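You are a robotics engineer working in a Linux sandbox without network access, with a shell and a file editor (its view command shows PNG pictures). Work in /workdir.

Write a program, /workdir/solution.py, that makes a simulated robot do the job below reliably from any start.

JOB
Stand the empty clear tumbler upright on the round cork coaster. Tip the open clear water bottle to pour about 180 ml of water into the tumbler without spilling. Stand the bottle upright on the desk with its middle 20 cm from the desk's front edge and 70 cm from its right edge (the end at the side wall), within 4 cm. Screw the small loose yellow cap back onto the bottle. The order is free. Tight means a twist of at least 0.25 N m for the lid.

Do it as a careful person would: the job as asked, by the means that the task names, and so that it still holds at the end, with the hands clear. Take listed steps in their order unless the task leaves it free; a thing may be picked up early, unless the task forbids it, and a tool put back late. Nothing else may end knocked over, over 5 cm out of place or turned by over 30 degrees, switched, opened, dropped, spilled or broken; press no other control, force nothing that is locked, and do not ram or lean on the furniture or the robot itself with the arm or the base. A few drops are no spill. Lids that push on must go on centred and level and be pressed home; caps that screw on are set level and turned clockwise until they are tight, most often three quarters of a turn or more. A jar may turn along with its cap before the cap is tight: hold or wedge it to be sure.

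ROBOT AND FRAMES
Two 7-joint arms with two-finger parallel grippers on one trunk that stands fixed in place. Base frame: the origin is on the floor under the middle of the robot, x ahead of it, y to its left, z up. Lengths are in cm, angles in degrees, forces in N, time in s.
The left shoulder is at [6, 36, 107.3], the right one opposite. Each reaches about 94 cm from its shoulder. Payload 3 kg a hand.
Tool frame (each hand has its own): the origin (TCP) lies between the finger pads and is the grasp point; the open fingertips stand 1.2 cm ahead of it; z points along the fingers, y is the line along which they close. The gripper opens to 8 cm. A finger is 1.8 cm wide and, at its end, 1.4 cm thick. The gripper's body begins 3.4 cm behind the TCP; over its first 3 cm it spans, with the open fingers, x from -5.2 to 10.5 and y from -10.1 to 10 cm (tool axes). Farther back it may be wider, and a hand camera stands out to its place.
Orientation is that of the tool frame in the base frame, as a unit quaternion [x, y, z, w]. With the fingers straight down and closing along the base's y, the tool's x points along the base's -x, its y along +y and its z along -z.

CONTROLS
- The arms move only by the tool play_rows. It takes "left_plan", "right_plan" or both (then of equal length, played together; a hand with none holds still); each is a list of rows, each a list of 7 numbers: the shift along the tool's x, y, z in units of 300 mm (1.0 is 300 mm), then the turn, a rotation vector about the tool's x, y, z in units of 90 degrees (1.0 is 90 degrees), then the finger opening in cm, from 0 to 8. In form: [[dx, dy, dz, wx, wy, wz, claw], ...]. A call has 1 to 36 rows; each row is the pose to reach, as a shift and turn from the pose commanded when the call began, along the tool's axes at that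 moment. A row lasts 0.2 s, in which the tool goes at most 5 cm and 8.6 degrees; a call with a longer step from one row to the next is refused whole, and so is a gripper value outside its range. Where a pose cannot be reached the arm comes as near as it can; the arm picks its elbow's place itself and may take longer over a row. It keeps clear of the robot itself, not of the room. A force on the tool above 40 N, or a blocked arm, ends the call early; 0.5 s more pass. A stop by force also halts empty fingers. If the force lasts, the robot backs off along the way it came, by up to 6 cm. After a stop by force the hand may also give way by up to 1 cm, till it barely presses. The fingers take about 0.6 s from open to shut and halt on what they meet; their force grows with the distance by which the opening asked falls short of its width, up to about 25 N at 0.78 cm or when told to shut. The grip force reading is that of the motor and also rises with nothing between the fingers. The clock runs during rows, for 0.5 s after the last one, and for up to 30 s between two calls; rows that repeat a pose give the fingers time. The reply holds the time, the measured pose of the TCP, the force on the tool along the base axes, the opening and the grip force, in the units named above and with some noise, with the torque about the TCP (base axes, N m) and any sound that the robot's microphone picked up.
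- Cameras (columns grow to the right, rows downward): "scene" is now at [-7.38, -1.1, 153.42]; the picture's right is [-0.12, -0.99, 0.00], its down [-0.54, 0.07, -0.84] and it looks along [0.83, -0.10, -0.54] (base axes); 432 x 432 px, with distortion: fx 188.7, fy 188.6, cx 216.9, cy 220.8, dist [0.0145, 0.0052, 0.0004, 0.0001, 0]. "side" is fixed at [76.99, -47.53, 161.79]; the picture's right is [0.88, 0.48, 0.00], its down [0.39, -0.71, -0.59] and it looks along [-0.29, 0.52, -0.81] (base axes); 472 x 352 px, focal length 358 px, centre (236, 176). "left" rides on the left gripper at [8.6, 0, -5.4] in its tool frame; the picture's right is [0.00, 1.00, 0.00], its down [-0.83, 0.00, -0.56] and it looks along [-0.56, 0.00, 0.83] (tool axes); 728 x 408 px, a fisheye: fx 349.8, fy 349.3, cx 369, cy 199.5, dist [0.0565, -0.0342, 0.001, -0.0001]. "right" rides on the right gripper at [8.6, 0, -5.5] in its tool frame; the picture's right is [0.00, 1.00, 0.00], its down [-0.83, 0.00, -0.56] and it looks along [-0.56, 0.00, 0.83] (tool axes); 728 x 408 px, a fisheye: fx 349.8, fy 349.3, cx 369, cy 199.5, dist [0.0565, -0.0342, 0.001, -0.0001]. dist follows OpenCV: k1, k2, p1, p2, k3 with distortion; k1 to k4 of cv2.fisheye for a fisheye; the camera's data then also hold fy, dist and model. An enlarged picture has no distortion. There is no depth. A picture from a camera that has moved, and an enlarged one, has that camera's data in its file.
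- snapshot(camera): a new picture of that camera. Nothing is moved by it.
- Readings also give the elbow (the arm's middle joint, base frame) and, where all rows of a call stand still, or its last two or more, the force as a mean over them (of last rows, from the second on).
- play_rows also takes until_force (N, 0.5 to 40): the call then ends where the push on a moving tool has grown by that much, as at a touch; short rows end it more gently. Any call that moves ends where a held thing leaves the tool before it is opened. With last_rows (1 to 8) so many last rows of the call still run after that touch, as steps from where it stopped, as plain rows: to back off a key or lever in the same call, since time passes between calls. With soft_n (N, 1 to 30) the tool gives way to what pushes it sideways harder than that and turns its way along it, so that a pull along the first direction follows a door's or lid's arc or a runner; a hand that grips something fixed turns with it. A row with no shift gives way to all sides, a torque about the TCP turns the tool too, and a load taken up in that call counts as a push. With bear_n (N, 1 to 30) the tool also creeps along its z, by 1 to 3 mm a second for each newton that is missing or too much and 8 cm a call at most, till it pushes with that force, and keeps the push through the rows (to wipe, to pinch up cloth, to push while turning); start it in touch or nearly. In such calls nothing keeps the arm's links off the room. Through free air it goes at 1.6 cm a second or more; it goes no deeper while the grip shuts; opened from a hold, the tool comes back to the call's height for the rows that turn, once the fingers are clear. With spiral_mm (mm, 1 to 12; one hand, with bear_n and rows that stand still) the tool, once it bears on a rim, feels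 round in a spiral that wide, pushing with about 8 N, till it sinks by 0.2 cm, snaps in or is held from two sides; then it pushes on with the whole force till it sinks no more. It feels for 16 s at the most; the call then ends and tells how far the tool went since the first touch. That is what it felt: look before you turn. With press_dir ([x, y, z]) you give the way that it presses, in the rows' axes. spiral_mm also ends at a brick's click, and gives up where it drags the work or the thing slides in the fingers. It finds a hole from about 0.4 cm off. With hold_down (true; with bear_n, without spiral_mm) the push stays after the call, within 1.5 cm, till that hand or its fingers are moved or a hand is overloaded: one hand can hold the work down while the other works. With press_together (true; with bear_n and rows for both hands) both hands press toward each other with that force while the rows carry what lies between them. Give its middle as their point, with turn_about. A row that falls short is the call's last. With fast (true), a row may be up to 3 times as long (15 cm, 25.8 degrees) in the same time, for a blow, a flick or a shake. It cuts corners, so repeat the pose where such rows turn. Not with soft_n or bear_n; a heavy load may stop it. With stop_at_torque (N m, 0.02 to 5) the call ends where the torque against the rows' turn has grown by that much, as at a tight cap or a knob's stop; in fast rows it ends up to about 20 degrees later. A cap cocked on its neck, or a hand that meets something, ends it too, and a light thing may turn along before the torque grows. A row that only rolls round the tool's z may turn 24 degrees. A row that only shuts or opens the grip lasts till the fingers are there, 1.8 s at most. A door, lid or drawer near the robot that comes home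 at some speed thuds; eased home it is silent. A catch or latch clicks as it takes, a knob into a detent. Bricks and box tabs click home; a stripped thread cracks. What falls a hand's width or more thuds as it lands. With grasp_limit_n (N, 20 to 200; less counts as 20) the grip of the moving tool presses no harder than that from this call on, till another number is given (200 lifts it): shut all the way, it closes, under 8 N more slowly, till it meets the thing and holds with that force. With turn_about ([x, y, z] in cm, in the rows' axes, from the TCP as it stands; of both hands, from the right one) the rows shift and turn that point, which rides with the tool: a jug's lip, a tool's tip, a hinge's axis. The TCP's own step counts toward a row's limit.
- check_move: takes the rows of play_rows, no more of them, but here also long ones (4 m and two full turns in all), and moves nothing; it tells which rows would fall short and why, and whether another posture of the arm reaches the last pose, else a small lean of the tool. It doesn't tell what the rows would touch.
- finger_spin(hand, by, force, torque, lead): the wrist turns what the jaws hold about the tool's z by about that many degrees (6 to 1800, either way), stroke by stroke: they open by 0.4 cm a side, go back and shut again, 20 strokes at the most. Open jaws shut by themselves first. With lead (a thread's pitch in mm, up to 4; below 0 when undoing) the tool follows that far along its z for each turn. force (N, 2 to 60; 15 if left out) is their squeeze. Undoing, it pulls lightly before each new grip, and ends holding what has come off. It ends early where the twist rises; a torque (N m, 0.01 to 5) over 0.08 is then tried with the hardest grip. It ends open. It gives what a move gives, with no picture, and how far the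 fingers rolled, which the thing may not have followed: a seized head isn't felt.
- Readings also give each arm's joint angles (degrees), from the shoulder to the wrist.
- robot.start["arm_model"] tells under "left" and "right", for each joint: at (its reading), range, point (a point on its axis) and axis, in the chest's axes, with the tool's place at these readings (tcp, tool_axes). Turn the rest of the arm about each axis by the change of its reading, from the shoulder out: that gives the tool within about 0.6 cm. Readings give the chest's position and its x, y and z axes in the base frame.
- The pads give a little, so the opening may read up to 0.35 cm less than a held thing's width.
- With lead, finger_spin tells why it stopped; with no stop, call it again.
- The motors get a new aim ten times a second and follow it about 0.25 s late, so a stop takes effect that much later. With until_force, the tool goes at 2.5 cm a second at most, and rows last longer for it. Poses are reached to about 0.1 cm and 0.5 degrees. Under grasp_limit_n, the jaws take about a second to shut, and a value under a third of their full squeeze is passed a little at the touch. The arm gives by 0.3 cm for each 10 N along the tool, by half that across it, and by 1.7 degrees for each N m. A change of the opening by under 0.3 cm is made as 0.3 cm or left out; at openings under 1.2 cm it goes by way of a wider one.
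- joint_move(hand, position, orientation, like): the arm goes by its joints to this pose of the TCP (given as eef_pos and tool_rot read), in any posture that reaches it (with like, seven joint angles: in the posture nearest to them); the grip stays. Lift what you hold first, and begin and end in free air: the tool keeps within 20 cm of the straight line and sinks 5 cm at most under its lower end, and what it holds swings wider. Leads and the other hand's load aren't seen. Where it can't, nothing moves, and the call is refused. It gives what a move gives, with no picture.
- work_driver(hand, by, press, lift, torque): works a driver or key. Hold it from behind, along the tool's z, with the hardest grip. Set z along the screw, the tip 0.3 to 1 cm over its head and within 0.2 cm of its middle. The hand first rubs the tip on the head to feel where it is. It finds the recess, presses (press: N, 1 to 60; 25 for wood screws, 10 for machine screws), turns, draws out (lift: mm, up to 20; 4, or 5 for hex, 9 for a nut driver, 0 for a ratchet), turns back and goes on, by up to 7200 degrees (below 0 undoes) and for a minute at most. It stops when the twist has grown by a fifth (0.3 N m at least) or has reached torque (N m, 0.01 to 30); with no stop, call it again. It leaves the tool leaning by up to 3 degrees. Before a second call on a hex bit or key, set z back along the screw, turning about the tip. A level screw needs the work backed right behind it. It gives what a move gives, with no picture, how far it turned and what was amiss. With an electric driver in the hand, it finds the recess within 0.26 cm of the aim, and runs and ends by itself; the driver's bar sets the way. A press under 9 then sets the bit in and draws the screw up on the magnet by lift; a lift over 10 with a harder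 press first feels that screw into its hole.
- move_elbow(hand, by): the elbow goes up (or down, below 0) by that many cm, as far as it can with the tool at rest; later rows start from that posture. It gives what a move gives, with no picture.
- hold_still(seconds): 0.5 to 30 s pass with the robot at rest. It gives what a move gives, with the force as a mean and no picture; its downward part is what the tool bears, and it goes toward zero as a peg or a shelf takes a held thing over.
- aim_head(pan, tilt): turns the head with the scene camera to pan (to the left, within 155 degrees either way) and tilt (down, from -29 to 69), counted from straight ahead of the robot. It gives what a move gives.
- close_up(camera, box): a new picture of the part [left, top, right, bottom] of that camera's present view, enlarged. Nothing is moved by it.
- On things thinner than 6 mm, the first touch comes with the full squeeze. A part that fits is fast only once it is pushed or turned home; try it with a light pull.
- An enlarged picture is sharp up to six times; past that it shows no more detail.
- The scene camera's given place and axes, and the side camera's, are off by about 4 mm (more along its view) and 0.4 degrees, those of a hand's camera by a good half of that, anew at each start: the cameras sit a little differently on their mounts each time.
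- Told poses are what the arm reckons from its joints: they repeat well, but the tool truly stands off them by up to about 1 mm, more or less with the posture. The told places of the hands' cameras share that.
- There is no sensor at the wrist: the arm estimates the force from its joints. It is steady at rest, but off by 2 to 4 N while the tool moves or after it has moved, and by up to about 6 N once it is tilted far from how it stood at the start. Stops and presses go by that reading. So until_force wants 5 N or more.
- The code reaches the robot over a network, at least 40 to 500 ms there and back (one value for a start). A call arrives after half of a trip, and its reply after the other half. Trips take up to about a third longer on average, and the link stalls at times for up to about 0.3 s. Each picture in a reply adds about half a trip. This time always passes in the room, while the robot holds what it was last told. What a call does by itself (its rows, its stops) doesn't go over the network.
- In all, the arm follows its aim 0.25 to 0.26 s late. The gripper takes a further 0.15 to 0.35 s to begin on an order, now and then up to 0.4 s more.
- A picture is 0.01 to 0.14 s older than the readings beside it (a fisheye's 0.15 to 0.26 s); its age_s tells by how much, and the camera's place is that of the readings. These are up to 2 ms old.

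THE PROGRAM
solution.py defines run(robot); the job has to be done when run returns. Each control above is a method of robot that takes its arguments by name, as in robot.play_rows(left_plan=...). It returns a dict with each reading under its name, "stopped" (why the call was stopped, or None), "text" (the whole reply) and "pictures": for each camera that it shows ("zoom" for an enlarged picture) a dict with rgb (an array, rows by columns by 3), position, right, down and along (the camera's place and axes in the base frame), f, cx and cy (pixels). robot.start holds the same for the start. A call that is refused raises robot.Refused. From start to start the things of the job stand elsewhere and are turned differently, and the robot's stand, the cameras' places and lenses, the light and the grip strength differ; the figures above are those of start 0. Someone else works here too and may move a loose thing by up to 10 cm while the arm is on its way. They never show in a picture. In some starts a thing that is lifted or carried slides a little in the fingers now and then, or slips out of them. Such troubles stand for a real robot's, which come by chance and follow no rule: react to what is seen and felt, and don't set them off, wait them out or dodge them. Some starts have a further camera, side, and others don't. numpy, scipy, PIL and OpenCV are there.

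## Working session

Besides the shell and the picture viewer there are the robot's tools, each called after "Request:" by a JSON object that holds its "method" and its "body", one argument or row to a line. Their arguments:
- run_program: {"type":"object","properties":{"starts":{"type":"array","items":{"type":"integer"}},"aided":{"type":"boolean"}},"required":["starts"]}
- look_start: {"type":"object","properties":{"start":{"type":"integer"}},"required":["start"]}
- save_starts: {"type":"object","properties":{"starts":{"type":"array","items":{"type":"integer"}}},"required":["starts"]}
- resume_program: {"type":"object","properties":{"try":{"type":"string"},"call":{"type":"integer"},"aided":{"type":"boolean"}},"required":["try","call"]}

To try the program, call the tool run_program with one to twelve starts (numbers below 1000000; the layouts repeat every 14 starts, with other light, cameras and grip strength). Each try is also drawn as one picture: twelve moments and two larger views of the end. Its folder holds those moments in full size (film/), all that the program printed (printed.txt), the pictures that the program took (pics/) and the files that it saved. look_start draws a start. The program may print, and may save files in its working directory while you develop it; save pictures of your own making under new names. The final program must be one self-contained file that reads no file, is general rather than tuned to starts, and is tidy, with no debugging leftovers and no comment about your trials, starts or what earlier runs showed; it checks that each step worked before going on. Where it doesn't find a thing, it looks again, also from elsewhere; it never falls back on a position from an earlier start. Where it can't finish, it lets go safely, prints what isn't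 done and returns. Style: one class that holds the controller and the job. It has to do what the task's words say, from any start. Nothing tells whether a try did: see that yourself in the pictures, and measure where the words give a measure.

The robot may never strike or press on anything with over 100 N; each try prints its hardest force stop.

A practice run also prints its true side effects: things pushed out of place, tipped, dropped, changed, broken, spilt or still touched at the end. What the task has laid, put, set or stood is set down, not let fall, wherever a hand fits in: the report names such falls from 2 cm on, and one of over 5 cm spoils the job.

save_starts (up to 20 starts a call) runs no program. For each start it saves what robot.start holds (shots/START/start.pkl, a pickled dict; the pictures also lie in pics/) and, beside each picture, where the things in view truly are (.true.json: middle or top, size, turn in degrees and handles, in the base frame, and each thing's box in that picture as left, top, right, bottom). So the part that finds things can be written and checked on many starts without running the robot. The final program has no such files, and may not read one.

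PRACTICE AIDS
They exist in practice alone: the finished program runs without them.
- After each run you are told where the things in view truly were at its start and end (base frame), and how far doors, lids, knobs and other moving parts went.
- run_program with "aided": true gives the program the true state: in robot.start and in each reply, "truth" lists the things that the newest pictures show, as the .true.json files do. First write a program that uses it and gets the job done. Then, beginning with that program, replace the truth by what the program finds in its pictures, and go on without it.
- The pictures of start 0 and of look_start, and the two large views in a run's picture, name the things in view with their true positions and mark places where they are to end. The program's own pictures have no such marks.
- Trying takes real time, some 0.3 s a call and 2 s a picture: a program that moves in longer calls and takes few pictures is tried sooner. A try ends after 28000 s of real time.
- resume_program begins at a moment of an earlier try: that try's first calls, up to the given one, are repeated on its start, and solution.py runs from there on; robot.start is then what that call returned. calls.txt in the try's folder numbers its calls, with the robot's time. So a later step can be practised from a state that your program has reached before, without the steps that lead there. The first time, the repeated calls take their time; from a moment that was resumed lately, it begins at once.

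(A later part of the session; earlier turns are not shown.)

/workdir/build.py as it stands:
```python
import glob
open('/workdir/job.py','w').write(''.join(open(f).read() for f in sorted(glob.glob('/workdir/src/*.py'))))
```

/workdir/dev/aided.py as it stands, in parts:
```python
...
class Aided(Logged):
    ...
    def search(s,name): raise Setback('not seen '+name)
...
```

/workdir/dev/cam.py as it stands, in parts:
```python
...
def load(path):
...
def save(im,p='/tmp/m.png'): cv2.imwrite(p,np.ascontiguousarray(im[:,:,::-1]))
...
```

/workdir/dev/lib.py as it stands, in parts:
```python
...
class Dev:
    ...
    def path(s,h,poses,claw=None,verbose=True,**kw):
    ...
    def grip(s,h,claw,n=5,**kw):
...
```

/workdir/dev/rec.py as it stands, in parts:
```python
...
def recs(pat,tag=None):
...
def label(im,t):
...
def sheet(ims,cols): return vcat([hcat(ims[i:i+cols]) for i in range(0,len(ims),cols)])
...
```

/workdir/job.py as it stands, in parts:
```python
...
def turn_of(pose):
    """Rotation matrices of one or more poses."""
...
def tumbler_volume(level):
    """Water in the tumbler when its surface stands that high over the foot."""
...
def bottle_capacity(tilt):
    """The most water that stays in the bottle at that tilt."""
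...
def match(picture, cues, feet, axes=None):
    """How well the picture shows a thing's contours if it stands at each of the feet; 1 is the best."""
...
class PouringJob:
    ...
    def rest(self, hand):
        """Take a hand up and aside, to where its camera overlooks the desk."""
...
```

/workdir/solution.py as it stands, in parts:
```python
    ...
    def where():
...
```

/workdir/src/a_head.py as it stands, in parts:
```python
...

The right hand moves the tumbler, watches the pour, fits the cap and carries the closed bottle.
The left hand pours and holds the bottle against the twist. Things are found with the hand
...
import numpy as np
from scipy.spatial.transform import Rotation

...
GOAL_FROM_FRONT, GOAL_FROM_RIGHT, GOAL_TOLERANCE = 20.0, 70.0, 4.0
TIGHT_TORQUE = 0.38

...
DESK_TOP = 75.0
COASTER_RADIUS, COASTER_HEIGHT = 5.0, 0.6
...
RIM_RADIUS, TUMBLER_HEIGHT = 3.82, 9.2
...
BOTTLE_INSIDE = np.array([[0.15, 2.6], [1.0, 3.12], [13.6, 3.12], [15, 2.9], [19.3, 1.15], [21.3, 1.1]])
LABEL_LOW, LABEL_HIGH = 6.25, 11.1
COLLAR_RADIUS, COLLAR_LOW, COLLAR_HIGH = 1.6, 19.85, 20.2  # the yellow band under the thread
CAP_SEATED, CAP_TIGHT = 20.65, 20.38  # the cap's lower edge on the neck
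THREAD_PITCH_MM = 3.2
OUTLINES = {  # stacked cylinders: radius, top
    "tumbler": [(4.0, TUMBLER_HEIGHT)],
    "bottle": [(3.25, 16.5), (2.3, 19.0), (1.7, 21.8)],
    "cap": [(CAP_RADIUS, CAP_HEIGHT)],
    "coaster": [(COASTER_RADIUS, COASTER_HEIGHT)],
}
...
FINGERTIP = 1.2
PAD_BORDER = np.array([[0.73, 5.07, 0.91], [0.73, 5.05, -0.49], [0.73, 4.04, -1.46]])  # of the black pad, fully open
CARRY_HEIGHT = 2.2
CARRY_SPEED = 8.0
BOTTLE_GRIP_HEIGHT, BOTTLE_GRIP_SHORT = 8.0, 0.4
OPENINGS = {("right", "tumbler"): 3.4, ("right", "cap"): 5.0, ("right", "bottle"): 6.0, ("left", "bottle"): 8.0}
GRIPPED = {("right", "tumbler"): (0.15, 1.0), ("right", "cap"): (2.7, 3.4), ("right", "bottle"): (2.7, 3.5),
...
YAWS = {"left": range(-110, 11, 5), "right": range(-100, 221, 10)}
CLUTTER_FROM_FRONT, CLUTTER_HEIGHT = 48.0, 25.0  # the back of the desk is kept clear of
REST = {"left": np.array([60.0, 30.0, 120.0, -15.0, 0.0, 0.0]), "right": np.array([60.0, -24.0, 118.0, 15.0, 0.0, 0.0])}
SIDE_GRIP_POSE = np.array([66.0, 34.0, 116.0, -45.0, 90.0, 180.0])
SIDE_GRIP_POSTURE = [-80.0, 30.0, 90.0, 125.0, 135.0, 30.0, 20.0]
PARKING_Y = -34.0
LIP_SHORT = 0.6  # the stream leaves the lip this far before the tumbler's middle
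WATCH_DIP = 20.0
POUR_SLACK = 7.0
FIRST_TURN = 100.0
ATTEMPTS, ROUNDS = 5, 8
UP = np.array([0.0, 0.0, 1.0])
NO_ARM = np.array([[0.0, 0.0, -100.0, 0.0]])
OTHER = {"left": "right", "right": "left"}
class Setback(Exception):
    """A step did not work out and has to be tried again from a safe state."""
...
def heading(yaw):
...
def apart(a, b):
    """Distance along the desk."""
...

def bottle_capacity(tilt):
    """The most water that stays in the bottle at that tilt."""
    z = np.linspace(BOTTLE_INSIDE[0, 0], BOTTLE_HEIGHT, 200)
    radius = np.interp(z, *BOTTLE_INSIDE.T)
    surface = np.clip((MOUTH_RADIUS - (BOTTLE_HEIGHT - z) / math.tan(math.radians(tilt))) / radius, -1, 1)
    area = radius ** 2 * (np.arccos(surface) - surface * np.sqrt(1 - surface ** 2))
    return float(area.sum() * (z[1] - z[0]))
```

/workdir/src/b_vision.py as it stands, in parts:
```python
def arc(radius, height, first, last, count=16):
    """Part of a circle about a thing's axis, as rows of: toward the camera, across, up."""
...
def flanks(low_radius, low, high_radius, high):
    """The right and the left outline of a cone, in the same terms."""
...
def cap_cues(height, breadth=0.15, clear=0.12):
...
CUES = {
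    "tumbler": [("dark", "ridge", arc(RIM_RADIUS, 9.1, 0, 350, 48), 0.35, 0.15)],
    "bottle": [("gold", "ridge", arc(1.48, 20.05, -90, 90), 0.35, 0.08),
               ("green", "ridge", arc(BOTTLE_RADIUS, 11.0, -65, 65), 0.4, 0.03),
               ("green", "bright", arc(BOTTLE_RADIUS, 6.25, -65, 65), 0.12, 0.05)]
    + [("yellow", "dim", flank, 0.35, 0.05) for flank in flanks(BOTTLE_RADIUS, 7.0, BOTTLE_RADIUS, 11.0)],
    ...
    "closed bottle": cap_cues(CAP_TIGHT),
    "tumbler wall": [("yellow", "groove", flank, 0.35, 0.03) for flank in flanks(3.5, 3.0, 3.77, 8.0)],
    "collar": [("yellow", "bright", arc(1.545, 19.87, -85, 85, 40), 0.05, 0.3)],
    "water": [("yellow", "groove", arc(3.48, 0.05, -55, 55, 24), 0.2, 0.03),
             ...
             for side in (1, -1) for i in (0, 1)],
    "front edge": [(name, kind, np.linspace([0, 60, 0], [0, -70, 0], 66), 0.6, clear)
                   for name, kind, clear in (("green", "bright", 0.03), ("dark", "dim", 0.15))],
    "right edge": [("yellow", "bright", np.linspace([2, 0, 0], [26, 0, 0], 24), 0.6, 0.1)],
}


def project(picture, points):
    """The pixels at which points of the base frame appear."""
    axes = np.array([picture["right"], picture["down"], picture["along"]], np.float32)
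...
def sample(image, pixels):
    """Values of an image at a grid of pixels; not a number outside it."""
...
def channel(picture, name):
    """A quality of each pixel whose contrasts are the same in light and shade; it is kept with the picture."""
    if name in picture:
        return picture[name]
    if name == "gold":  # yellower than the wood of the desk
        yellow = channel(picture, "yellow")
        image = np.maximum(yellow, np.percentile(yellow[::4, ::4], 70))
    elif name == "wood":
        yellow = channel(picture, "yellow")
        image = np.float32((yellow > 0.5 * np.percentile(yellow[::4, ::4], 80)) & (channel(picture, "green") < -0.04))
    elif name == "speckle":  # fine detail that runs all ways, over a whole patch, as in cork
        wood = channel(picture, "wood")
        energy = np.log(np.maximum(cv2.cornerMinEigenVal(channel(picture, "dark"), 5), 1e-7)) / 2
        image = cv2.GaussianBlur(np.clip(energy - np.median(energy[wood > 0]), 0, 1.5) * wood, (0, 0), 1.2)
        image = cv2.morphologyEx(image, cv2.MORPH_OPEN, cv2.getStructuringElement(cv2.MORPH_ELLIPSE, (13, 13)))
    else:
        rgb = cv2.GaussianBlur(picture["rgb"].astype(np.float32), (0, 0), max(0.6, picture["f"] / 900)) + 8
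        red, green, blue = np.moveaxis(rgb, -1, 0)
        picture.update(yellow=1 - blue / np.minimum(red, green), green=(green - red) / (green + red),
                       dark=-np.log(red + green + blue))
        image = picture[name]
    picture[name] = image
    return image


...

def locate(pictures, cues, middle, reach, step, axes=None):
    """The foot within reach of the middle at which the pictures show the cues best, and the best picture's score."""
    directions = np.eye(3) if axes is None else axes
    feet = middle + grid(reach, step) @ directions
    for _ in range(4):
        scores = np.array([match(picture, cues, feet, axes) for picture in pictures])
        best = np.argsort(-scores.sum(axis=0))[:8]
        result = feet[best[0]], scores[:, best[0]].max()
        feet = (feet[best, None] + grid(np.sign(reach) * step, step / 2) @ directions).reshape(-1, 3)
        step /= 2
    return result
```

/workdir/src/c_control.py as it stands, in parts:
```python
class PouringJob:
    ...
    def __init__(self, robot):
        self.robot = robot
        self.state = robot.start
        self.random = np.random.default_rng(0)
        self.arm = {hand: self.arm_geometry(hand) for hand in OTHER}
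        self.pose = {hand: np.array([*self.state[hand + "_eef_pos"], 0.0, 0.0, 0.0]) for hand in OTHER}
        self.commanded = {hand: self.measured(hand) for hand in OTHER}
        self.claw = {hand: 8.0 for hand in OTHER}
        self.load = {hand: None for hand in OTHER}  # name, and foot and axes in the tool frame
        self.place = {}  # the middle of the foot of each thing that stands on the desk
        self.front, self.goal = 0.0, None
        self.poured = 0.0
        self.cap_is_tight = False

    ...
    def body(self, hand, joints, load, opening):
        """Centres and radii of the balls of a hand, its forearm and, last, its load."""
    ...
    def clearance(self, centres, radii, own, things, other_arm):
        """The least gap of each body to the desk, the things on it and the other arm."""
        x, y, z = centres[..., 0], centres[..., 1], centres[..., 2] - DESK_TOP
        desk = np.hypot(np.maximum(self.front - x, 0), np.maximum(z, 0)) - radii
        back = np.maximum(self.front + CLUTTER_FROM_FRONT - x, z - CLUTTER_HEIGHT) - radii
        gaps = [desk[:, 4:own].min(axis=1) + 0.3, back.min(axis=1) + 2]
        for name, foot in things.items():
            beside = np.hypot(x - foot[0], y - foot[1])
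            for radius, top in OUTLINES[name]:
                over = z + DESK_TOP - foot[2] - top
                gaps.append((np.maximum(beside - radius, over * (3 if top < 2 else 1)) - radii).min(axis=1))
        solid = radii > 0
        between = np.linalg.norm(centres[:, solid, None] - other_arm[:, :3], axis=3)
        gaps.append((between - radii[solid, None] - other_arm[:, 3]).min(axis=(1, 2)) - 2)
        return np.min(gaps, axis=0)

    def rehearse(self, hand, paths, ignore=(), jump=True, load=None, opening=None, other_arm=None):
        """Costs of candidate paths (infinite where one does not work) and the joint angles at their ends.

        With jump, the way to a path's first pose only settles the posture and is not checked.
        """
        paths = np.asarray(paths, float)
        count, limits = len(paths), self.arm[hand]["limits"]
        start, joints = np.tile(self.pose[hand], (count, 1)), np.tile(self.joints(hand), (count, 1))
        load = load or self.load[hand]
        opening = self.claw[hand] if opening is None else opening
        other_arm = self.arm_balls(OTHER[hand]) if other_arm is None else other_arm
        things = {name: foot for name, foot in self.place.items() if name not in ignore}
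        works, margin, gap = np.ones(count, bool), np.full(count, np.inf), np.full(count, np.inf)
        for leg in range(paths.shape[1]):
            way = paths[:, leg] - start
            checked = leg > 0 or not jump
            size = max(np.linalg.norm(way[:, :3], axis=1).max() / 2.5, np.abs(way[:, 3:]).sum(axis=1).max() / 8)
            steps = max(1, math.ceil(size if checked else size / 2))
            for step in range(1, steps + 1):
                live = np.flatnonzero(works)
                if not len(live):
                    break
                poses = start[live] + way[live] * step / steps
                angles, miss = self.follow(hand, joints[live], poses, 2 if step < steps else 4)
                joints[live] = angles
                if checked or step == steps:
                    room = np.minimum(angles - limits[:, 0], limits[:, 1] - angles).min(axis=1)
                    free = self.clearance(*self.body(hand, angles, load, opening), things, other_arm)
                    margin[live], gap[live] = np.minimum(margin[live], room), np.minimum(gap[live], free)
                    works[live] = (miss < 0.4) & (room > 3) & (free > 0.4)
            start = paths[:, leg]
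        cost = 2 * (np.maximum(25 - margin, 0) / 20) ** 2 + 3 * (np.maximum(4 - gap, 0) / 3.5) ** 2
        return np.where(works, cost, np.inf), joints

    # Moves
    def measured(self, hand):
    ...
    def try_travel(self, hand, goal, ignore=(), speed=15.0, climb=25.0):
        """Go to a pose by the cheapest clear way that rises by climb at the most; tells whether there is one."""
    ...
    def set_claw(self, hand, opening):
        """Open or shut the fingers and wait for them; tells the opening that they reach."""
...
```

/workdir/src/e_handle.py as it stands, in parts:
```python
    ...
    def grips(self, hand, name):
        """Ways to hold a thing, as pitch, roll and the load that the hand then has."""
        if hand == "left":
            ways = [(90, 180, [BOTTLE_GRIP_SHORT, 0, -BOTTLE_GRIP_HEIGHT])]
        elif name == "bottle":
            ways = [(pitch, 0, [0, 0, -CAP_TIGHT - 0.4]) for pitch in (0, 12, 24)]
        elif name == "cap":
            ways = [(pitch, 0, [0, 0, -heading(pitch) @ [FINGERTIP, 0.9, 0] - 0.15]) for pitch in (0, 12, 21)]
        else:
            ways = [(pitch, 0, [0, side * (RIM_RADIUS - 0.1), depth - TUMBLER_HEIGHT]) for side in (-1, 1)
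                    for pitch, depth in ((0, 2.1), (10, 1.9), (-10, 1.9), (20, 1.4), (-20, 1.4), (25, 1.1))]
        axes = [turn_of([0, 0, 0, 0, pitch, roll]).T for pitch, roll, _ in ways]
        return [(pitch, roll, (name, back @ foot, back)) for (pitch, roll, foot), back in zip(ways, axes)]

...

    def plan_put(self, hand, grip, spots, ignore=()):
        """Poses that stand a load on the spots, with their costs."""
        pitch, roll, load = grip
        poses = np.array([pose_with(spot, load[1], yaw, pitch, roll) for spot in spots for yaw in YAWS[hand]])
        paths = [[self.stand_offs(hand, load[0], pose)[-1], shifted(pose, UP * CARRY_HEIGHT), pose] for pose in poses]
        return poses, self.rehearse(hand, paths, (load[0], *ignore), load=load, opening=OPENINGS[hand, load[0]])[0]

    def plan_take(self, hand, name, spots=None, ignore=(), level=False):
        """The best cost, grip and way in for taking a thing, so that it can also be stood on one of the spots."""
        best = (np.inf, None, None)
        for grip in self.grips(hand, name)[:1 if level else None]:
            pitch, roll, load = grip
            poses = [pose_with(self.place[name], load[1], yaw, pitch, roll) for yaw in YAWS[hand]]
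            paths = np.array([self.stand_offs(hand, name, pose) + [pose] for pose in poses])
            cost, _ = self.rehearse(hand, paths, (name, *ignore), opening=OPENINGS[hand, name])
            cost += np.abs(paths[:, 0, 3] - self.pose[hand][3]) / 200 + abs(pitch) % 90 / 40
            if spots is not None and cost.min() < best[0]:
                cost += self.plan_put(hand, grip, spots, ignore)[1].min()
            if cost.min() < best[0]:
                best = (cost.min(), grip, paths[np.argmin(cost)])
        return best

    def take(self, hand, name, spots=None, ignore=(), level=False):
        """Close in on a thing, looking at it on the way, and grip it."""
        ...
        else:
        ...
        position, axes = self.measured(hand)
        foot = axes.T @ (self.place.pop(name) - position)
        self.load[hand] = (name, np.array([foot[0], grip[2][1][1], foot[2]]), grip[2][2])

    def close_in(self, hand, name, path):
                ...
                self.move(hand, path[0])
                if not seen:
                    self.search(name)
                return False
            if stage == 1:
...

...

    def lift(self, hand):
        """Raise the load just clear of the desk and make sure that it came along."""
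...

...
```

View /tmp/m.png

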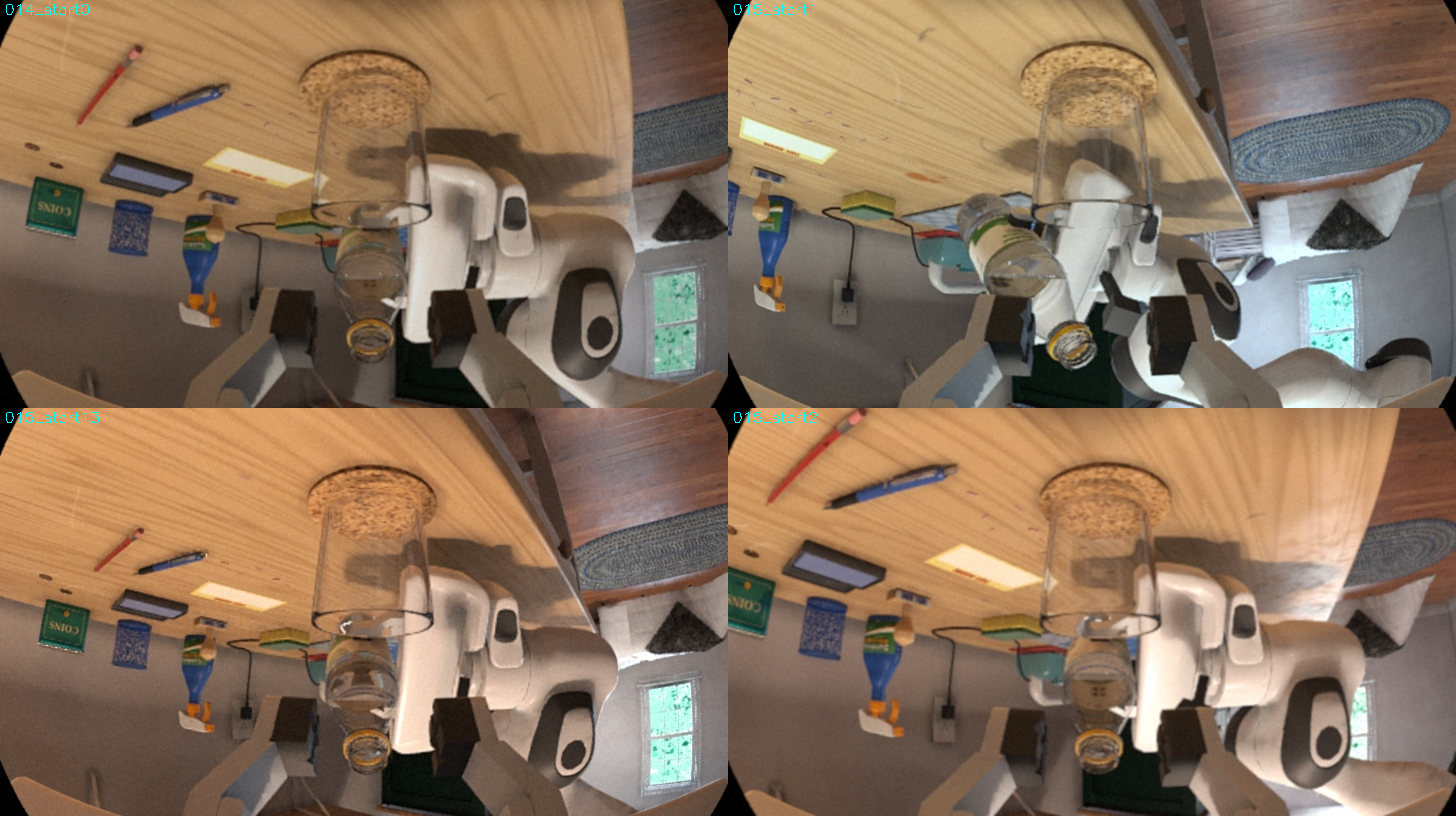

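```bash
cd /workdir; cat > /tmp/ctl.py <<'EOF'
import sys; sys.path.insert(0,'/workdir')
import numpy as np, math
from job import bottle_capacity
TI=np.arange(45,105,.25); CA=np.array([bottle_capacity(t) for t in TI])
print([(t,round(bottle_capacity(t))) for t in (45,50,55,60,65,70,75,80,85,88,90,92)])
def run(V,lat,k,e,v0,rng,lead,res,div,lo,hi):
    S=dict(t=0,p=0,tilt=55.); hist=[(0,0)]
    def go(T,to=None):
        a=S['tilt']; n=max(1,int(T/.02))
        for i in range(n):
            if to is not None: S['tilt']=a+(to-a)*(i+1)/n
            S['p']+=.02*k*(max(V-S['p']-np.interp(S['tilt'],TI,CA)-v0,0)/20)**e; S['t']+=.02; hist.append((S['t'],S['p']))
    L=lambda: lat*rng.uniform(1,1.4)+(.3 if rng.random()<.1 else 0)
    def tilt(to,T): go(L()/2+.25); go(T,to); go(.25); go(L()/2)
    def see():
        go(L()/2); h=np.array(hist); v=np.interp(S['t']-.2,h[:,0],h[:,1]); go(L()+.1); return v+rng.normal(0,1.2) if v>24 else 0
    kept=bottle_capacity(55); poured=before=0; n=0; top=0
    for attempt in range(3):
        while poured+lead*(poured-before)<180 and kept>100:
            kept-=np.clip((180-poured-res)/div,lo,hi); tilt(np.interp(-kept,-CA,TI),.6); before,poured=poured,see(); n+=1
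        pk=S['tilt']; tilt(S['tilt']-12,.6); go(1); poured=before=see()
        if poured>173: break
        top+=1; kept+=10
    return S['p'],n,top,pk,S['t']
rng=np.random.default_rng(0)
for par in ((1,35,2.5,3,22),(1,45,3,2,20),(1,50,3,1,20),(1.2,55,3,2,20),(1,60,3,3,18)):
  for k,e,v0 in ((7.3,.37,0),(3.5,1.5,0),(12,1.5,20)):
    R=np.array([run(rng.uniform(280,420),lat,k,e,v0,rng,*par) for lat in (.04,.15,.3,.5) for _ in range(6)])
    print(par,(k,e,v0),'ml',np.percentile(R[:,0],[0,50,100]).round(),'pics',R[:,1].mean().round(),R[:,1].max(),'topups',R[:,2].mean().round(2),'peak',R[:,3].max().round(1),'t',R[:,4].mean().round())
EOF
python /tmp/ctl.py; python - <<'EOF'
import sys; sys.path.insert(0,'/workdir/dev')
import fake, numpy as np
for i,l in enumerate(fake.LAY):
    g=np.array([l['desk'][0]-22.5,l['desk'][1]-12]); print(i,g,'coaster',np.linalg.norm(g-l['coaster']).round(1),end='; ')
EOF
```

```text
[(45, 511), (50, 510), (55, 508), (60, 502), (65, 491), (70, 471), (75, 435), (80, 362), (85, 251), (88, 181), (90, 136), (92, 94)]
(1, 35, 2.5, 3, 22) (7.3, 0.37, 0) ml [174. 178. 184.] pics 20.0 26.0 topups 0.08 peak 91.5 t 43.0
(1, 35, 2.5, 3, 22) (3.5, 1.5, 0) ml [174. 180. 185.] pics 22.0 26.0 topups 0.21 peak 91.8 t 46.0
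(1, 35, 2.5, 3, 22) (12, 1.5, 20) ml [161. 178. 183.] pics 27.0 33.0 topups 0.38 peak 91.8 t 57.0
(1, 45, 3, 2, 20) (7.3, 0.37, 0) ml [174. 179. 182.] pics 29.0 40.0 topups 0.08 peak 91.6 t 63.0
(1, 45, 3, 2, 20) (3.5, 1.5, 0) ml [176. 178. 183.] pics 31.0 37.0 topups 0.0 peak 91.8 t 65.0
(1, 45, 3, 2, 20) (12, 1.5, 20) ml [167. 179. 183.] pics 39.0 49.0 topups 0.5 peak 91.8 t 83.0
(1, 50, 3, 1, 20) (7.3, 0.37, 0) ml [174. 178. 180.] pics 42.0 65.0 topups 0.0 peak 91.6 t 94.0
(1, 50, 3, 1, 20) (3.5, 1.5, 0) ml [175. 178. 181.] pics 46.0 62.0 topups 0.08 peak 91.6 t 97.0
(1, 50, 3, 1, 20) (12, 1.5, 20) ml [160. 178. 181.] pics 65.0 79.0 topups 0.54 peak 91.8 t 133.0
(1.2, 55, 3, 2, 20) (7.3, 0.37, 0) ml [172. 176. 180.] pics 32.0 44.0 topups 0.17 peak 91.2 t 70.0
(1.2, 55, 3, 2, 20) (3.5, 1.5, 0) ml [173. 178. 183.] pics 34.0 41.0 topups 0.0 peak 91.4 t 72.0
(1.2, 55, 3, 2, 20) (12, 1.5, 20) ml [169. 178. 182.] pics 44.0 50.0 topups 0.33 peak 91.8 t 90.0
(1, 60, 3, 3, 18) (7.3, 0.37, 0) ml [173. 179. 182.] pics 32.0 39.0 topups 0.08 peak 91.5 t 68.0
(1, 60, 3, 3, 18) (3.5, 1.5, 0) ml [174. 179. 184.] pics 34.0 38.0 topups 0.04 peak 91.9 t 70.0
(1, 60, 3, 3, 18) (12, 1.5, 20) ml [165. 178. 185.] pics 39.0 44.0 topups 0.54 peak 91.8 t 80.0
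0 [78. -9.] coaster 10.4; 1 [ 78. -14.] coaster 31.2; 2 [ 83. -14.] coaster 9.8; 3 [ 78. -14.] coaster 13.3; 4 [78. -9.] coaster 9.5; 5 [78. -9.] coaster 10.0; 6 [ 78. -14.] coaster 12.1; 7 [83. -9.] coaster 13.3; 8 [78. -4.] coaster 12.1; 9 [78. -9.] coaster 15.2; 10 [73. -9.] coaster 30.2; 11 [73. -9.] coaster 15.4; 12 [78. -4.] coaster 11.7; 13 [73. -9.] coaster 13.8; 
```

```bash
cd /workdir; python - <<'EOF'
import re
def sub(f,a,b,n=1):
    s=open(f).read(); assert s.count(a)>=1,(f,a); open(f,'w').write(s.replace(a,b,n))
H='src/a_head.py'
sub(H,'TIGHT_TORQUE = 0.38','TIGHT_TORQUE = 0.4')
sub(H,'LABEL_LOW, LABEL_HIGH = 6.25, 11.1\nCOLLAR_RADIUS, COLLAR_LOW, COLLAR_HIGH = 1.6, 19.85, 20.2  # the yellow band under the thread\n','')
sub(H,'CARRY_HEIGHT = 2.2\nCARRY_SPEED = 8.0\n','CARRY_HEIGHT, CARRY_SPEED = 1.7, 8.0\nTUMBLER_SWING = 0.5  # held by its rim, its foot hangs this much toward the fingers\n')
sub(H,'("right", "tumbler"): 3.4,','("right", "tumbler"): 4.0,')
sub(H,'CLUTTER_FROM_FRONT, CLUTTER_HEIGHT = 48.0, 25.0  # the back of the desk is kept clear of\n',
      'BACK_FROM_FRONT, BACK_HEIGHT = 48.0, 25.0  # the back of the desk is never entered\nCLUTTER_HEIGHT = 15.0  # taken for all that lies about nearer the front\n')
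sub(H,'PARKING_Y = -34.0\n','''LOOKOUTS = np.array([[62.0, 2.0, 116.0, 30.0, 0.0, 0.0], [66.0, -42.0, 114.0, -10.0, 0.0, 0.0],
                     [74.0, -14.0, 114.0, 60.0, 15.0, 0.0], [54.0, -12.0, 110.0, 0.0, 0.0, 0.0]])
PARKING_Y = -34.0
''')
sub(H,'WATCH_DIP = 20.0\nPOUR_SLACK = 7.0\n','AIM_TILT, WATCH_DIP = 55.0, 20.0\nPOUR_SLACK = 7.0\n')
sub(H,'''def bottle_capacity(tilt):''','''def bottle_capacity(tilt):''')
s=open(H).read()
s=s.rstrip('\n')+'''


def tilt_that_keeps(volume):
    return brentq(lambda tilt: bottle_capacity(tilt) - volume, 30, 120, xtol=0.005)
'''
s=s.replace('from scipy.spatial.transform import Rotation','from scipy.optimize import brentq\nfrom scipy.spatial.transform import Rotation')
open(H,'w').write(s)

V='src/b_vision.py'
sub(V,'''    "tumbler wall": [("yellow", "groove", flank, 0.35, 0.03) for flank in flanks(3.5, 3.0, 3.77, 8.0)],
''','''    "held cap": cap_cues(0.0, 0.05, 0.3),
    "near rim": [("dark", "ridge", arc(3.87, 9.15, -90, 90, 24), 0.35, 0.15)],
    "tumbler wall": [("yellow", "groove", flank, 0.35, 0.03) for flank in flanks(3.5, 3.0, 3.77, 8.0)],
''')
sub(V,''' 0.6, 0.1)],
}
''',''' 0.6, 0.1)],
}
LEAST_SCORE = {"tumbler": 0.27, "bottle": 0.28, "closed bottle": 0.42, "cap": 0.42, "coaster": 0.5, "held cap": 0.3,
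               "collar": 0.3, "near rim": 0.2, "water": 0.13, "ring": 0.3, "pads": 0.3, "front edge": 0.2,
               "right edge": 0.3}
''')
sub(V,'''    elif name == "speckle":''','''    elif name == "bare":  # the desk with nothing on it
        wood, yellow, dark = (channel(picture, other) for other in ("wood", "yellow", "dark"))
        image = wood * (yellow > 0.68 * np.median(yellow[wood > 0])) * (dark < np.median(dark[wood > 0]) + 0.7)
    elif name == "speckle":''')

C='src/c_control.py'
sub(C,'''        self.front, self.goal = 0.0, None
''','''        self.camera_error = {hand: np.zeros(3) for hand in OTHER}  # in the tool frame
        self.front, self.wall, self.goal = 0.0, -100.0, None
        self.room = np.full((1, 1), 100.0)  # for each square cm from the desk's corner on, the distance to clutter
''')
sub(C,'''        back = np.maximum(self.front + CLUTTER_FROM_FRONT - x, z - CLUTTER_HEIGHT) - radii
''','''        back = np.minimum(np.maximum(self.front + BACK_FROM_FRONT - x, z - BACK_HEIGHT), y - self.wall - 5) - radii
''')
sub(C,'''    def rehearse(self''','''    def gap_to_clutter(self, centres, radii):
        cells = np.clip(centres[..., :2] - [self.front, self.wall], 0, np.array(self.room.shape) - 1).astype(int)
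        over = centres[..., 2] - DESK_TOP - CLUTTER_HEIGHT
        return (np.maximum(self.room[cells[..., 0], cells[..., 1]], over) - radii).min(axis=1)

    def rehearse(self''')
sub(C,'''        works, margin, gap = np.ones(count, bool), np.full(count, np.inf), np.full(count, np.inf)
''','''        works, least = np.ones(count, bool), np.full((3, count), np.inf)
''')
sub(C,'''                    room = np.minimum(angles - limits[:, 0], limits[:, 1] - angles).min(axis=1)
                    free = self.clearance(*self.body(hand, angles, load, opening), things, other_arm)
                    margin[live], gap[live] = np.minimum(margin[live], room), np.minimum(gap[live], free)
                    works[live] = (miss < 0.4) & (room > 3) & (free > 0.4)
            start = paths[:, leg]
        cost = 2 * (np.maximum(25 - margin, 0) / 20) ** 2 + 3 * (np.maximum(4 - gap, 0) / 3.5) ** 2
        return np.where(works, cost, np.inf), joints
''','''                    centres, radii, own = self.body(hand, angles, load, opening)
                    margin = np.minimum(angles - limits[:, 0], limits[:, 1] - angles).min(axis=1)
                    gap = self.clearance(centres, radii, own, things, other_arm)
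                    least[:, live] = np.minimum(least[:, live], [margin, gap, self.gap_to_clutter(centres, radii)])
                    works[live] = (miss < 0.4) & (margin > 3) & (gap > 0.4)
            start = paths[:, leg]
        cramped, close, cluttered = np.maximum([[25], [4], [3]] - least, 0)
        cost = 2 * (cramped / 20) ** 2 + 3 * (close / 3.5) ** 2 + 0.8 * np.minimum(cluttered, 8)
        return np.where(works, cost, np.inf), joints
''')

E='src/e_handle.py'
sub(E,'''        elif name == "bottle":
            ways = [(pitch, 0, [0, 0, -CAP_TIGHT - 0.4]) for pitch in (0, 12, 24)]
        elif name == "cap":
            ways = [(pitch, 0, [0, 0, -heading(pitch) @ [FINGERTIP, 0.9, 0] - 0.15]) for pitch in (0, 12, 21)]
        else:
''','''        elif name != "tumbler":
            below = CAP_TIGHT if name == "bottle" else 0.0  # the closed bottle is taken by its cap
            ways = [(pitch, 0, [0, 0, -below - heading(pitch) @ [FINGERTIP, 0.9, 0] - 0.15]) for pitch in (0, 12, 21)]
        else:
''')
sub(E,'''    def plan_put(self, hand, grip, spots, ignore=()):''','''    def plan_put(self, hand, grip, spots, ignore=(), other_arm=None):''')
sub(E,'''        return poses, self.rehearse(hand, paths, (load[0], *ignore), load=load, opening=OPENINGS[hand, load[0]])[0]
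''','''        return poses, self.rehearse(hand, paths, (load[0], *ignore), True, load, OPENINGS[hand, load[0]], other_arm)[0]
''')
sub(E,'self.plan_put(hand, grip, spots, ignore)[1].min()','self.plan_put(hand, grip, spots, ignore, NO_ARM)[1].min()')
sub(E,'''        foot = axes.T @ (self.place.pop(name) - position)
        self.load[hand] = (name, np.array([foot[0], grip[2][1][1], foot[2]]), grip[2][2])
''','''        _, planned, thing_axes = grip[2]
        foot = axes.T @ (self.place.pop(name) - position)
        foot[1] = planned[1] * (1 - TUMBLER_SWING / RIM_RADIUS)  # the fingers centre what they grip
        self.load[hand] = (name, foot, thing_axes)
''')
sub(E,'''                if not seen:
                    self.search(name)
''','''                if not seen:
                    self.look_from_afar(hand, name)
''')
sub(E,'''    def lift(self, hand):''','''    def correct_load(self, hand, foot):
        position, axes = self.measured(hand)
        self.load[hand] = (self.load[hand][0], axes.T @ (foot - position), self.load[hand][2])

    def lift(self, hand):''')
EOF
cat > src/d_look.py <<'EOF'
    # Looking

    def photograph(self, hand, box=None):
        """A picture from a hand's camera, or an enlarged part of one."""
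        reply = self.robot.close_up(camera=hand, box=box) if box else self.robot.snapshot(camera=hand)
        picture = dict(reply["pictures"]["zoom" if box else hand])
        picture["position"] = picture["position"] + self.measured(hand)[1] @ self.camera_error[hand]
        return picture

    def box_around(self, picture, point, half):
        middle = np.clip(project(picture, point), half, np.array(picture["rgb"].shape[1::-1]) - half)
        return np.concatenate([middle - half, middle + half]).round().tolist()

    def calibrate(self, hand):
        """Find out from the open finger pads where a camera truly sits; gives the picture."""
        self.set_claw(hand, 8.0)
        picture = self.photograph(hand)
        tcp, axes = self.measured(hand)
        seen, score = locate([picture], CUES["pads"], tcp, (1.0, 1.0, 1.0), 0.09, axes.T)
        if score > LEAST_SCORE["pads"]:
            self.camera_error[hand] += axes.T @ (tcp - seen)
            picture["position"] += tcp - seen
        return picture

    def find_desk(self, pictures):
        """Find the desk's front and right edge, and from them the bottle's place; tells whether they show."""
        turns = [np.array([heading(yaw), heading(yaw + 90), UP]) for yaw in np.arange(-8, 8.1, 0.5)]
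        fits = [locate(pictures, CUES["front edge"], np.array([60, 0, DESK_TOP]), (20, 0, 0), 0.4, axes)
                for axes in turns]
        best = np.argmax([score for _, score in fits])
        (front, front_score), axes = fits[best], turns[best]
        corner, score = locate(pictures[1:], CUES["right edge"], front - axes[1] * 80, (0, 25, 0), 0.4, axes)
        if front_score > LEAST_SCORE["front edge"] and score > LEAST_SCORE["right edge"]:
            self.front, self.wall = front[0], corner[1]
            self.goal = corner + np.array([GOAL_FROM_FRONT, GOAL_FROM_RIGHT, 0]) @ axes
        return self.goal is not None

    def find(self, pictures, name, known=None):
        """The foot of a thing near its known place or anywhere on the desk; None if the pictures don't show it."""
        looks = "closed bottle" if name == "bottle" and self.cap_is_tight else name
        middle, reach = ([self.front + 23, -8], (22, 50, 0)) if known is None else (known[:2], (12, 12, 0))
        foot, score = locate(pictures, CUES[looks], np.array([*middle, DESK_TOP]), reach, 0.5)
        if name == "tumbler" and "coaster" in self.place and apart(foot, self.place["coaster"]) < COASTER_RADIUS:
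            foot, score = locate(pictures, CUES[looks], foot + UP * COASTER_HEIGHT, (1.5, 1.5, 0), 0.25)
        expected = known is not None and apart(foot, known) < 1.5
        return foot if score > LEAST_SCORE[looks] * (0.7 if expected else 1.0) else None

    def look(self, hand, *names):
        """Measure the named things anew and note any other that has been moved; tells whether those were seen."""
        picture = self.photograph(hand)
        eye, missing = picture["position"], set(names)
        for name, known in self.place.items():
            steep = eye[2] - known[2] - OUTLINES[name][-1][1] / 2 > 0.8 * apart(eye, known)
            foot = self.find([picture], name, known) if steep or name in names else None
            if foot is None:
                continue
            missing.discard(name)
            if apart(foot, known) > (1.3 if name in names else 2.0):
                self.place[name] = foot
            elif name in names and name != "coaster":  # its soft outline is measured no better from close by
                sight = (known - eye) * [1, 1, 0] / apart(known, eye)
                self.place[name] = foot if steep else foot - sight * (sight @ (foot - known))
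        return not missing

    def look_from_afar(self, hand, name):
        self.rest(hand)
        if not self.look(hand, name):
            raise Setback(f"the {name} is no longer where it was seen")

    def survey(self):
        """Find the desk, the things of the job and the clutter, from the rest poses and if need be from elsewhere."""
        pictures = [self.calibrate(hand) for hand in ("left", "right")]
        missing = ["coaster", "tumbler", "bottle"] + ["cap"] * (not self.cap_is_tight)
        lookouts = iter(LOOKOUTS)
        while True:
            if self.goal is not None or self.find_desk(pictures):
                for name in missing[:]:
                    foot = self.find(pictures, name, self.place.get(name))
                    foot = self.find(pictures, name) if foot is None else foot
                    if foot is not None:
                        self.place[name] = foot
                        missing.remove(name)
                self.map_clutter(pictures)
            if not missing:
                return
            if not any(self.try_travel("right", lookout) for lookout in lookouts):
                self.place = {name: foot for name, foot in self.place.items() if name not in missing}
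                raise Setback("nowhere to be seen: " + ", ".join(missing))
            pictures.append(self.photograph("right"))

    def map_clutter(self, pictures):
        """Whatever hides the bare desk in all pictures, and is no thing of the job, is clutter."""
        cells = np.stack(np.meshgrid(self.front + np.arange(BACK_FROM_FRONT), self.wall + np.arange(160),
                                     [DESK_TOP + 4], indexing="ij"), axis=-1)[:, :, 0]
        views = np.array([sample(channel(picture, "bare"), project(picture, cells)) for picture in pictures])
        taken = ~(views > 0.5).any(axis=0) & np.isfinite(views).any(axis=0)
        for foot in self.place.values():
            taken &= apart(cells, foot) > 9
        taken = cv2.morphologyEx(np.uint8(taken), cv2.MORPH_OPEN, np.ones((5, 5), np.uint8), borderValue=0)
        self.room = cv2.distanceTransform(1 - taken, cv2.DIST_L2, 5)

EOF
```

```text
(no output)
```

```bash
cd /workdir; python build.py; cat > /tmp/b.py <<'EOF'
import sys; sys.path.insert(0,'/workdir/dev')
from rec import *
from job import *
runs=('014_start0','015_start1','015_start13','015_start2','015_start9')
L=np.arange(1.75,8.6,.03)
for run in runs:
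    o=[]; z=[]
    for d in recs(run,'pour '):
        f=foot(d,'tumbler'); b,s=locate([d['pic']],CUES['near rim'],f,(0,0,.6),.05); z.append(f"{(b-f)[2]:.2f}/{s:.2f}")
        s=match(d['pic'],CUES['water'],f+L[:,None]*UP); i=s.argmax(); far=np.abs(L-L[i])>.5
        o.append(f"{d['tag'][5:]}:{tumbler_volume(L[i]):.0f}({s[i]:.2f},{s[far].max():.2f})")
    print(run,' '.join(o)); print('    ',' '.join(z[:6]))
    for d in recs(run,'lip'):
        _,ft,ax=d['load']['left']; R=turn_of(d['pose']['left']); f=d['pose']['left'][:3]+R@ft; A=(R@ax).T
        # thing axes rows: x,y,z of the bottle
        across=R[:,2]; A=np.array([across,np.cross(A[2],across),A[2]])
        b,s=locate([d['pic']],CUES['ring'],f,(2.5,0,2.5),.15,A); print('     ring',A@(b-f),round(float(s),2))
for run in runs:
    for d in recs(run,'neckzoom'):
        R=turn_of(d['pose']['right']); f=d['pose']['right'][:3]+R@d['load']['right'][1]; t=d['truth']; tc=np.array(t['cap']['centre'])-UP*.66
        c,s=locate([d['pic']],CUES['held cap'],f,(.7,.7,1),.07); n,s2=locate([d['pic']],CUES['collar'],foot(d,'bottle')+[.9,-.7,0],(2,2,.35),.07)
        n2,s3=locate([d['pic']],CUES['collar'],foot(d,'bottle'),(.6,.6,.3),.07)
        print(run[4:],d['n'],'true',tc-foot(d,'bottle'),'cap err',c-tc,f'{s:.2f}','neck',n-foot(d,'bottle'),f'{s2:.2f}',n2-foot(d,'bottle'),f'{s3:.2f}')
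EOF
python /tmp/b.py
```

```text
014_start0 0:220(0.14,0.08) 55:225(0.03,0.01) 65:132(0.04,0.02) 72:127(0.05,0.04) 76:171(0.06,0.05) 79:169(0.08,0.04) 82:169(0.04,0.04) 84:40(0.37,0.07) 86:70(0.41,0.09) 87:89(0.51,0.08) 88:114(0.54,0.24) 88.01:122(0.54,0.15) 88.02:131(0.59,0.06) back:131(0.50,0.10) end:131(0.36,0.10)
     0.19/0.61 0.18/0.63 0.18/0.64 0.18/0.63 0.19/0.64 0.19/0.64
     ring [ 0.15  0.   -0.11] 0.5
015_start1 0:221(0.05,-0.00) 55:219(0.01,-0.01) 72:216(0.05,0.04) 77:128(0.04,0.03) 80:215(0.04,0.04) 82:128(0.07,0.04) 84:36(0.23,0.03) 86:65(0.53,0.04) 87:89(0.49,0.07) 88:111(0.50,0.13) 88.01:123(0.45,0.10) back:123(0.39,0.07) end:123(0.42,0.08)
     0.18/0.49 0.18/0.79 0.18/0.71 0.19/0.70 0.19/0.65 0.18/0.64
     ring [0.28 0.   0.26] 0.58
015_start13 0:220(0.14,0.05) 55:221(0.05,0.01) 72:154(0.04,0.02) 77:221(0.03,0.01) 80:22(0.10,0.03) 82:40(0.23,0.05) 84:74(0.49,0.08) 86:116(0.52,0.15) 87:142(0.54,0.10) 88:162(0.44,0.06) 88.01:175(0.22,0.09) back:175(0.17,0.13) end:179(0.20,0.10)
     0.08/0.62 0.07/0.73 0.06/0.74 0.09/0.71 0.07/0.72 0.06/0.75
     ring [ 0.22 -0.   -0.02] 0.49
015_start2 0:151(0.05,0.03) 55:141(0.04,0.03) 72:142(0.07,0.02) 77:205(0.05,0.04) 80:203(0.05,0.03) 82:206(0.05,0.03) 84:206(0.04,0.04) 86:30(0.39,0.04) 87:52(0.39,0.05) 88:70(0.49,0.08) 88.01:81(0.56,0.07) back:81(0.46,0.02) end:81(0.49,0.06)
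     0.11/0.54 0.09/0.66 0.10/0.66 0.11/0.68 0.11/0.68 0.12/0.68
     ring [ 0.13  0.   -0.28] 0.43
015_start9 0:125(0.09,0.06) 55:92(0.02,0.01) 72:222(0.04,0.04) 77:160(0.06,0.04) 80:123(0.04,0.03) 82:120(0.03,0.03) 84:32(0.44,0.06) 86:70(0.45,0.03) 87:89(0.38,0.04) 88:116(0.53,0.10) 88.01:126(0.46,0.09) back:126(0.48,0.10) end:125(0.36,0.09)
     0.06/0.27 0.02/0.33 -0.08/0.35 -0.11/0.34 -0.11/0.34 -0.08/0.34
     ring [ 0.56 -0.   -1.05] 0.39
start0 146 true [ 0.    0.   23.14] cap err [0.03 0.08 0.15] 0.52 neck [ 0.01 -0.04  0.3 ] 0.56 [ 0.01 -0.04  0.3 ] 0.56
start0 149 true [ 0.    0.   22.14] cap err [ 0.05 -0.01  0.17] 0.52 neck [ 0.03 -0.02  0.17] 0.57 [ 0.03 -0.03  0.19] 0.57
start0 153 true [ 0.    0.   20.64] cap err [0.03 0.06 0.15] 0.52 neck [0.03 0.06 0.16] 0.57 [0.03 0.06 0.16] 0.57
start0 155 true [ 0.    0.   20.64] cap err [0.03 0.06 0.15] 0.52 neck [0.03 0.06 0.17] 0.57 [0.03 0.06 0.17] 0.57
start0 158 true [ 0.    0.   20.54] cap err [-0.07  0.03  0.11] 0.44 neck [ 0.07 -0.24 -0.27] 0.56 [ 0.07 -0.24 -0.27] 0.56
start0 161 true [ 0.   -0.1  20.34] cap err [0.1  0.08 0.15] 0.40 neck [0.15 0.02 0.04] 0.55 [0.15 0.02 0.04] 0.55
start1 105 true [-0.1  -0.1  23.34] cap err [-0.08  0.06  0.11] 0.47 neck [ 0.05  0.1  -0.02] 0.55 [ 0.06  0.11 -0.03] 0.55
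start1 108 true [ 0.1   0.1  22.14] cap err [-0.13  0.02  0.14] 0.46 neck [0.03 0.1  0.01] 0.55 [0.03 0.11 0.01] 0.55
start1 112 true [-0.1   0.   20.64] cap err [-0.01  0.11  0.08] 0.43 neck [-0.05  0.16 -0.01] 0.56 [-0.05  0.16 -0.01] 0.56
start1 114 true [-0.1   0.   20.64] cap err [-0.01  0.11  0.08] 0.43 neck [-0.05  0.16 -0.01] 0.56 [-0.05  0.16 -0.01] 0.56
start1 117 true [ 0.    0.   20.54] cap err [ 0.08 -0.15  0.02] 0.43 neck [ 0.1  -0.32 -0.17] 0.57 [ 0.1  -0.32 -0.17] 0.57
start1 120 true [ 0.    0.   20.34] cap err [-0.04  0.07  0.11] 0.37 neck [ 0.26  0.06 -0.27] 0.56 [ 0.25  0.06 -0.26] 0.56
start13 101 true [ 0.    0.   23.44] cap err [ 0.11 -0.23 -0.02] 0.51 neck [ 0.03 -0.29  0.21] 0.54 [ 0.03 -0.29  0.21] 0.54
start13 104 true [ 0.    0.   21.94] cap err [ 0.06 -0.19  0.07] 0.52 neck [ 0.09 -0.24  0.06] 0.55 [ 0.1  -0.24  0.06] 0.55
start13 108 true [ 0.    0.   20.64] cap err [ 0.03 -0.15  0.02] 0.52 neck [ 0.04 -0.15  0.06] 0.58 [ 0.04 -0.15  0.06] 0.58
start13 110 true [ 0.    0.   20.64] cap err [ 0.03 -0.15  0.02] 0.52 neck [ 0.04 -0.15  0.06] 0.58 [ 0.04 -0.15  0.06] 0.58
start13 113 true [-0.1   0.   20.54] cap err [0.11 0.07 0.06] 0.42 neck [ 0.27 -0.21 -0.35] 0.57 [ 0.27 -0.21 -0.35] 0.57
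start13 116 true [ 0.    0.   20.34] cap err [ 0.06 -0.12  0.02] 0.38 neck [ 0.05 -0.1  -0.01] 0.55 [ 0.04 -0.1   0.  ] 0.55
start2 122 true [ 0.   -0.1  23.24] cap err [-0.08  0.02  0.06] 0.40 neck [-0.07 -0.03  0.15] 0.55 [-0.06 -0.02  0.12] 0.55
start2 125 true [-0.1   0.   22.14] cap err [-0.04  0.04  0.08] 0.47 neck [-0.08  0.01  0.12] 0.55 [-0.08  0.01  0.12] 0.54
start2 129 true [ 0.    0.   20.64] cap err [0.   0.02 0.05] 0.48 neck [-0.02  0.04  0.07] 0.55 [-0.02  0.04  0.07] 0.55
start2 131 true [ 0.    0.   20.64] cap err [0.   0.02 0.05] 0.48 neck [-0.02  0.04  0.07] 0.55 [-0.02  0.03  0.07] 0.55
start2 134 true [ 0.    0.   20.54] cap err [-0.09  0.1   0.02] 0.43 neck [ 0.05 -0.28 -0.42] 0.56 [ 0.05 -0.29 -0.43] 0.56
start2 137 true [ 0.    0.   20.34] cap err [-0.09  0.02  0.08] 0.36 neck [ 0.2   0.02 -0.26] 0.56 [ 0.2   0.02 -0.26] 0.56
start9 149 true [-0.1   0.   23.34] cap err [ 0.03 -0.16  0.03] 0.53 neck [-0.08 -0.17  0.25] 0.56 [-0.08 -0.18  0.25] 0.56
start9 152 true [ 0.1   0.   22.14] cap err [-0.09 -0.21  0.07] 0.53 neck [-0.09 -0.18  0.24] 0.58 [-0.09 -0.18  0.23] 0.58
start9 156 true [ 0.    0.   20.64] cap err [-0.07 -0.12  0.05] 0.52 neck [-0.04 -0.13  0.07] 0.58 [-0.04 -0.12  0.06] 0.58
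start9 158 true [ 0.    0.   20.64] cap err [-0.07 -0.12  0.05] 0.52 neck [-0.04 -0.13  0.07] 0.58 [-0.04 -0.12  0.06] 0.58
start9 161 true [ 0.    0.   20.54] cap err [0.03 0.1  0.04] 0.43 neck [ 0.33 -0.25 -0.47] 0.56 [ 0.33 -0.25 -0.47] 0.56
start9 164 true [ 0.    0.   20.34] cap err [ 0.01 -0.11  0.02] 0.41 neck [ 0.02 -0.15  0.04] 0.58 [ 0.03 -0.12  0.01] 0.58
```

```bash
cd /workdir; cat > /tmp/b.py <<'EOF'
import sys; sys.path.insert(0,'/workdir/dev')
from rec import *
from job import *
L=np.arange(1.75,8.6,.03); ims=[]
for d in recs('015_start13','pour ')[7:]:
    f=foot(d,'tumbler'); s=match(d['pic'],CUES['water'],f+L[:,None]*UP); i=s.argmax()
    print(d['tag'],L[i].round(2),[round(float(match(d['pic'],[c],(f+L[i]*UP)[None])[0]),2) for c in CUES['water']])
    ims.append(label(d['pic']['rgb'][::-1,::-1][190:660,140:590].copy(),d['tag']))
save(sheet(ims,3))
EOF
python /tmp/b.py
```

```text
pour 86 4.42 [0.53, 0.65, 0.56, 0.39]
pour 87 5.11 [0.56, 0.65, 0.54, 0.43]
pour 88 5.65 [0.44, 0.48, 0.55, 0.34]
pour 88.01 5.98 [0.36, 0.22, 0.4, 0.01]
pour back 5.98 [0.31, -0.15, 0.25, 0.26]
pour end 6.07 [0.2, 0.26, 0.32, 0.08]
```

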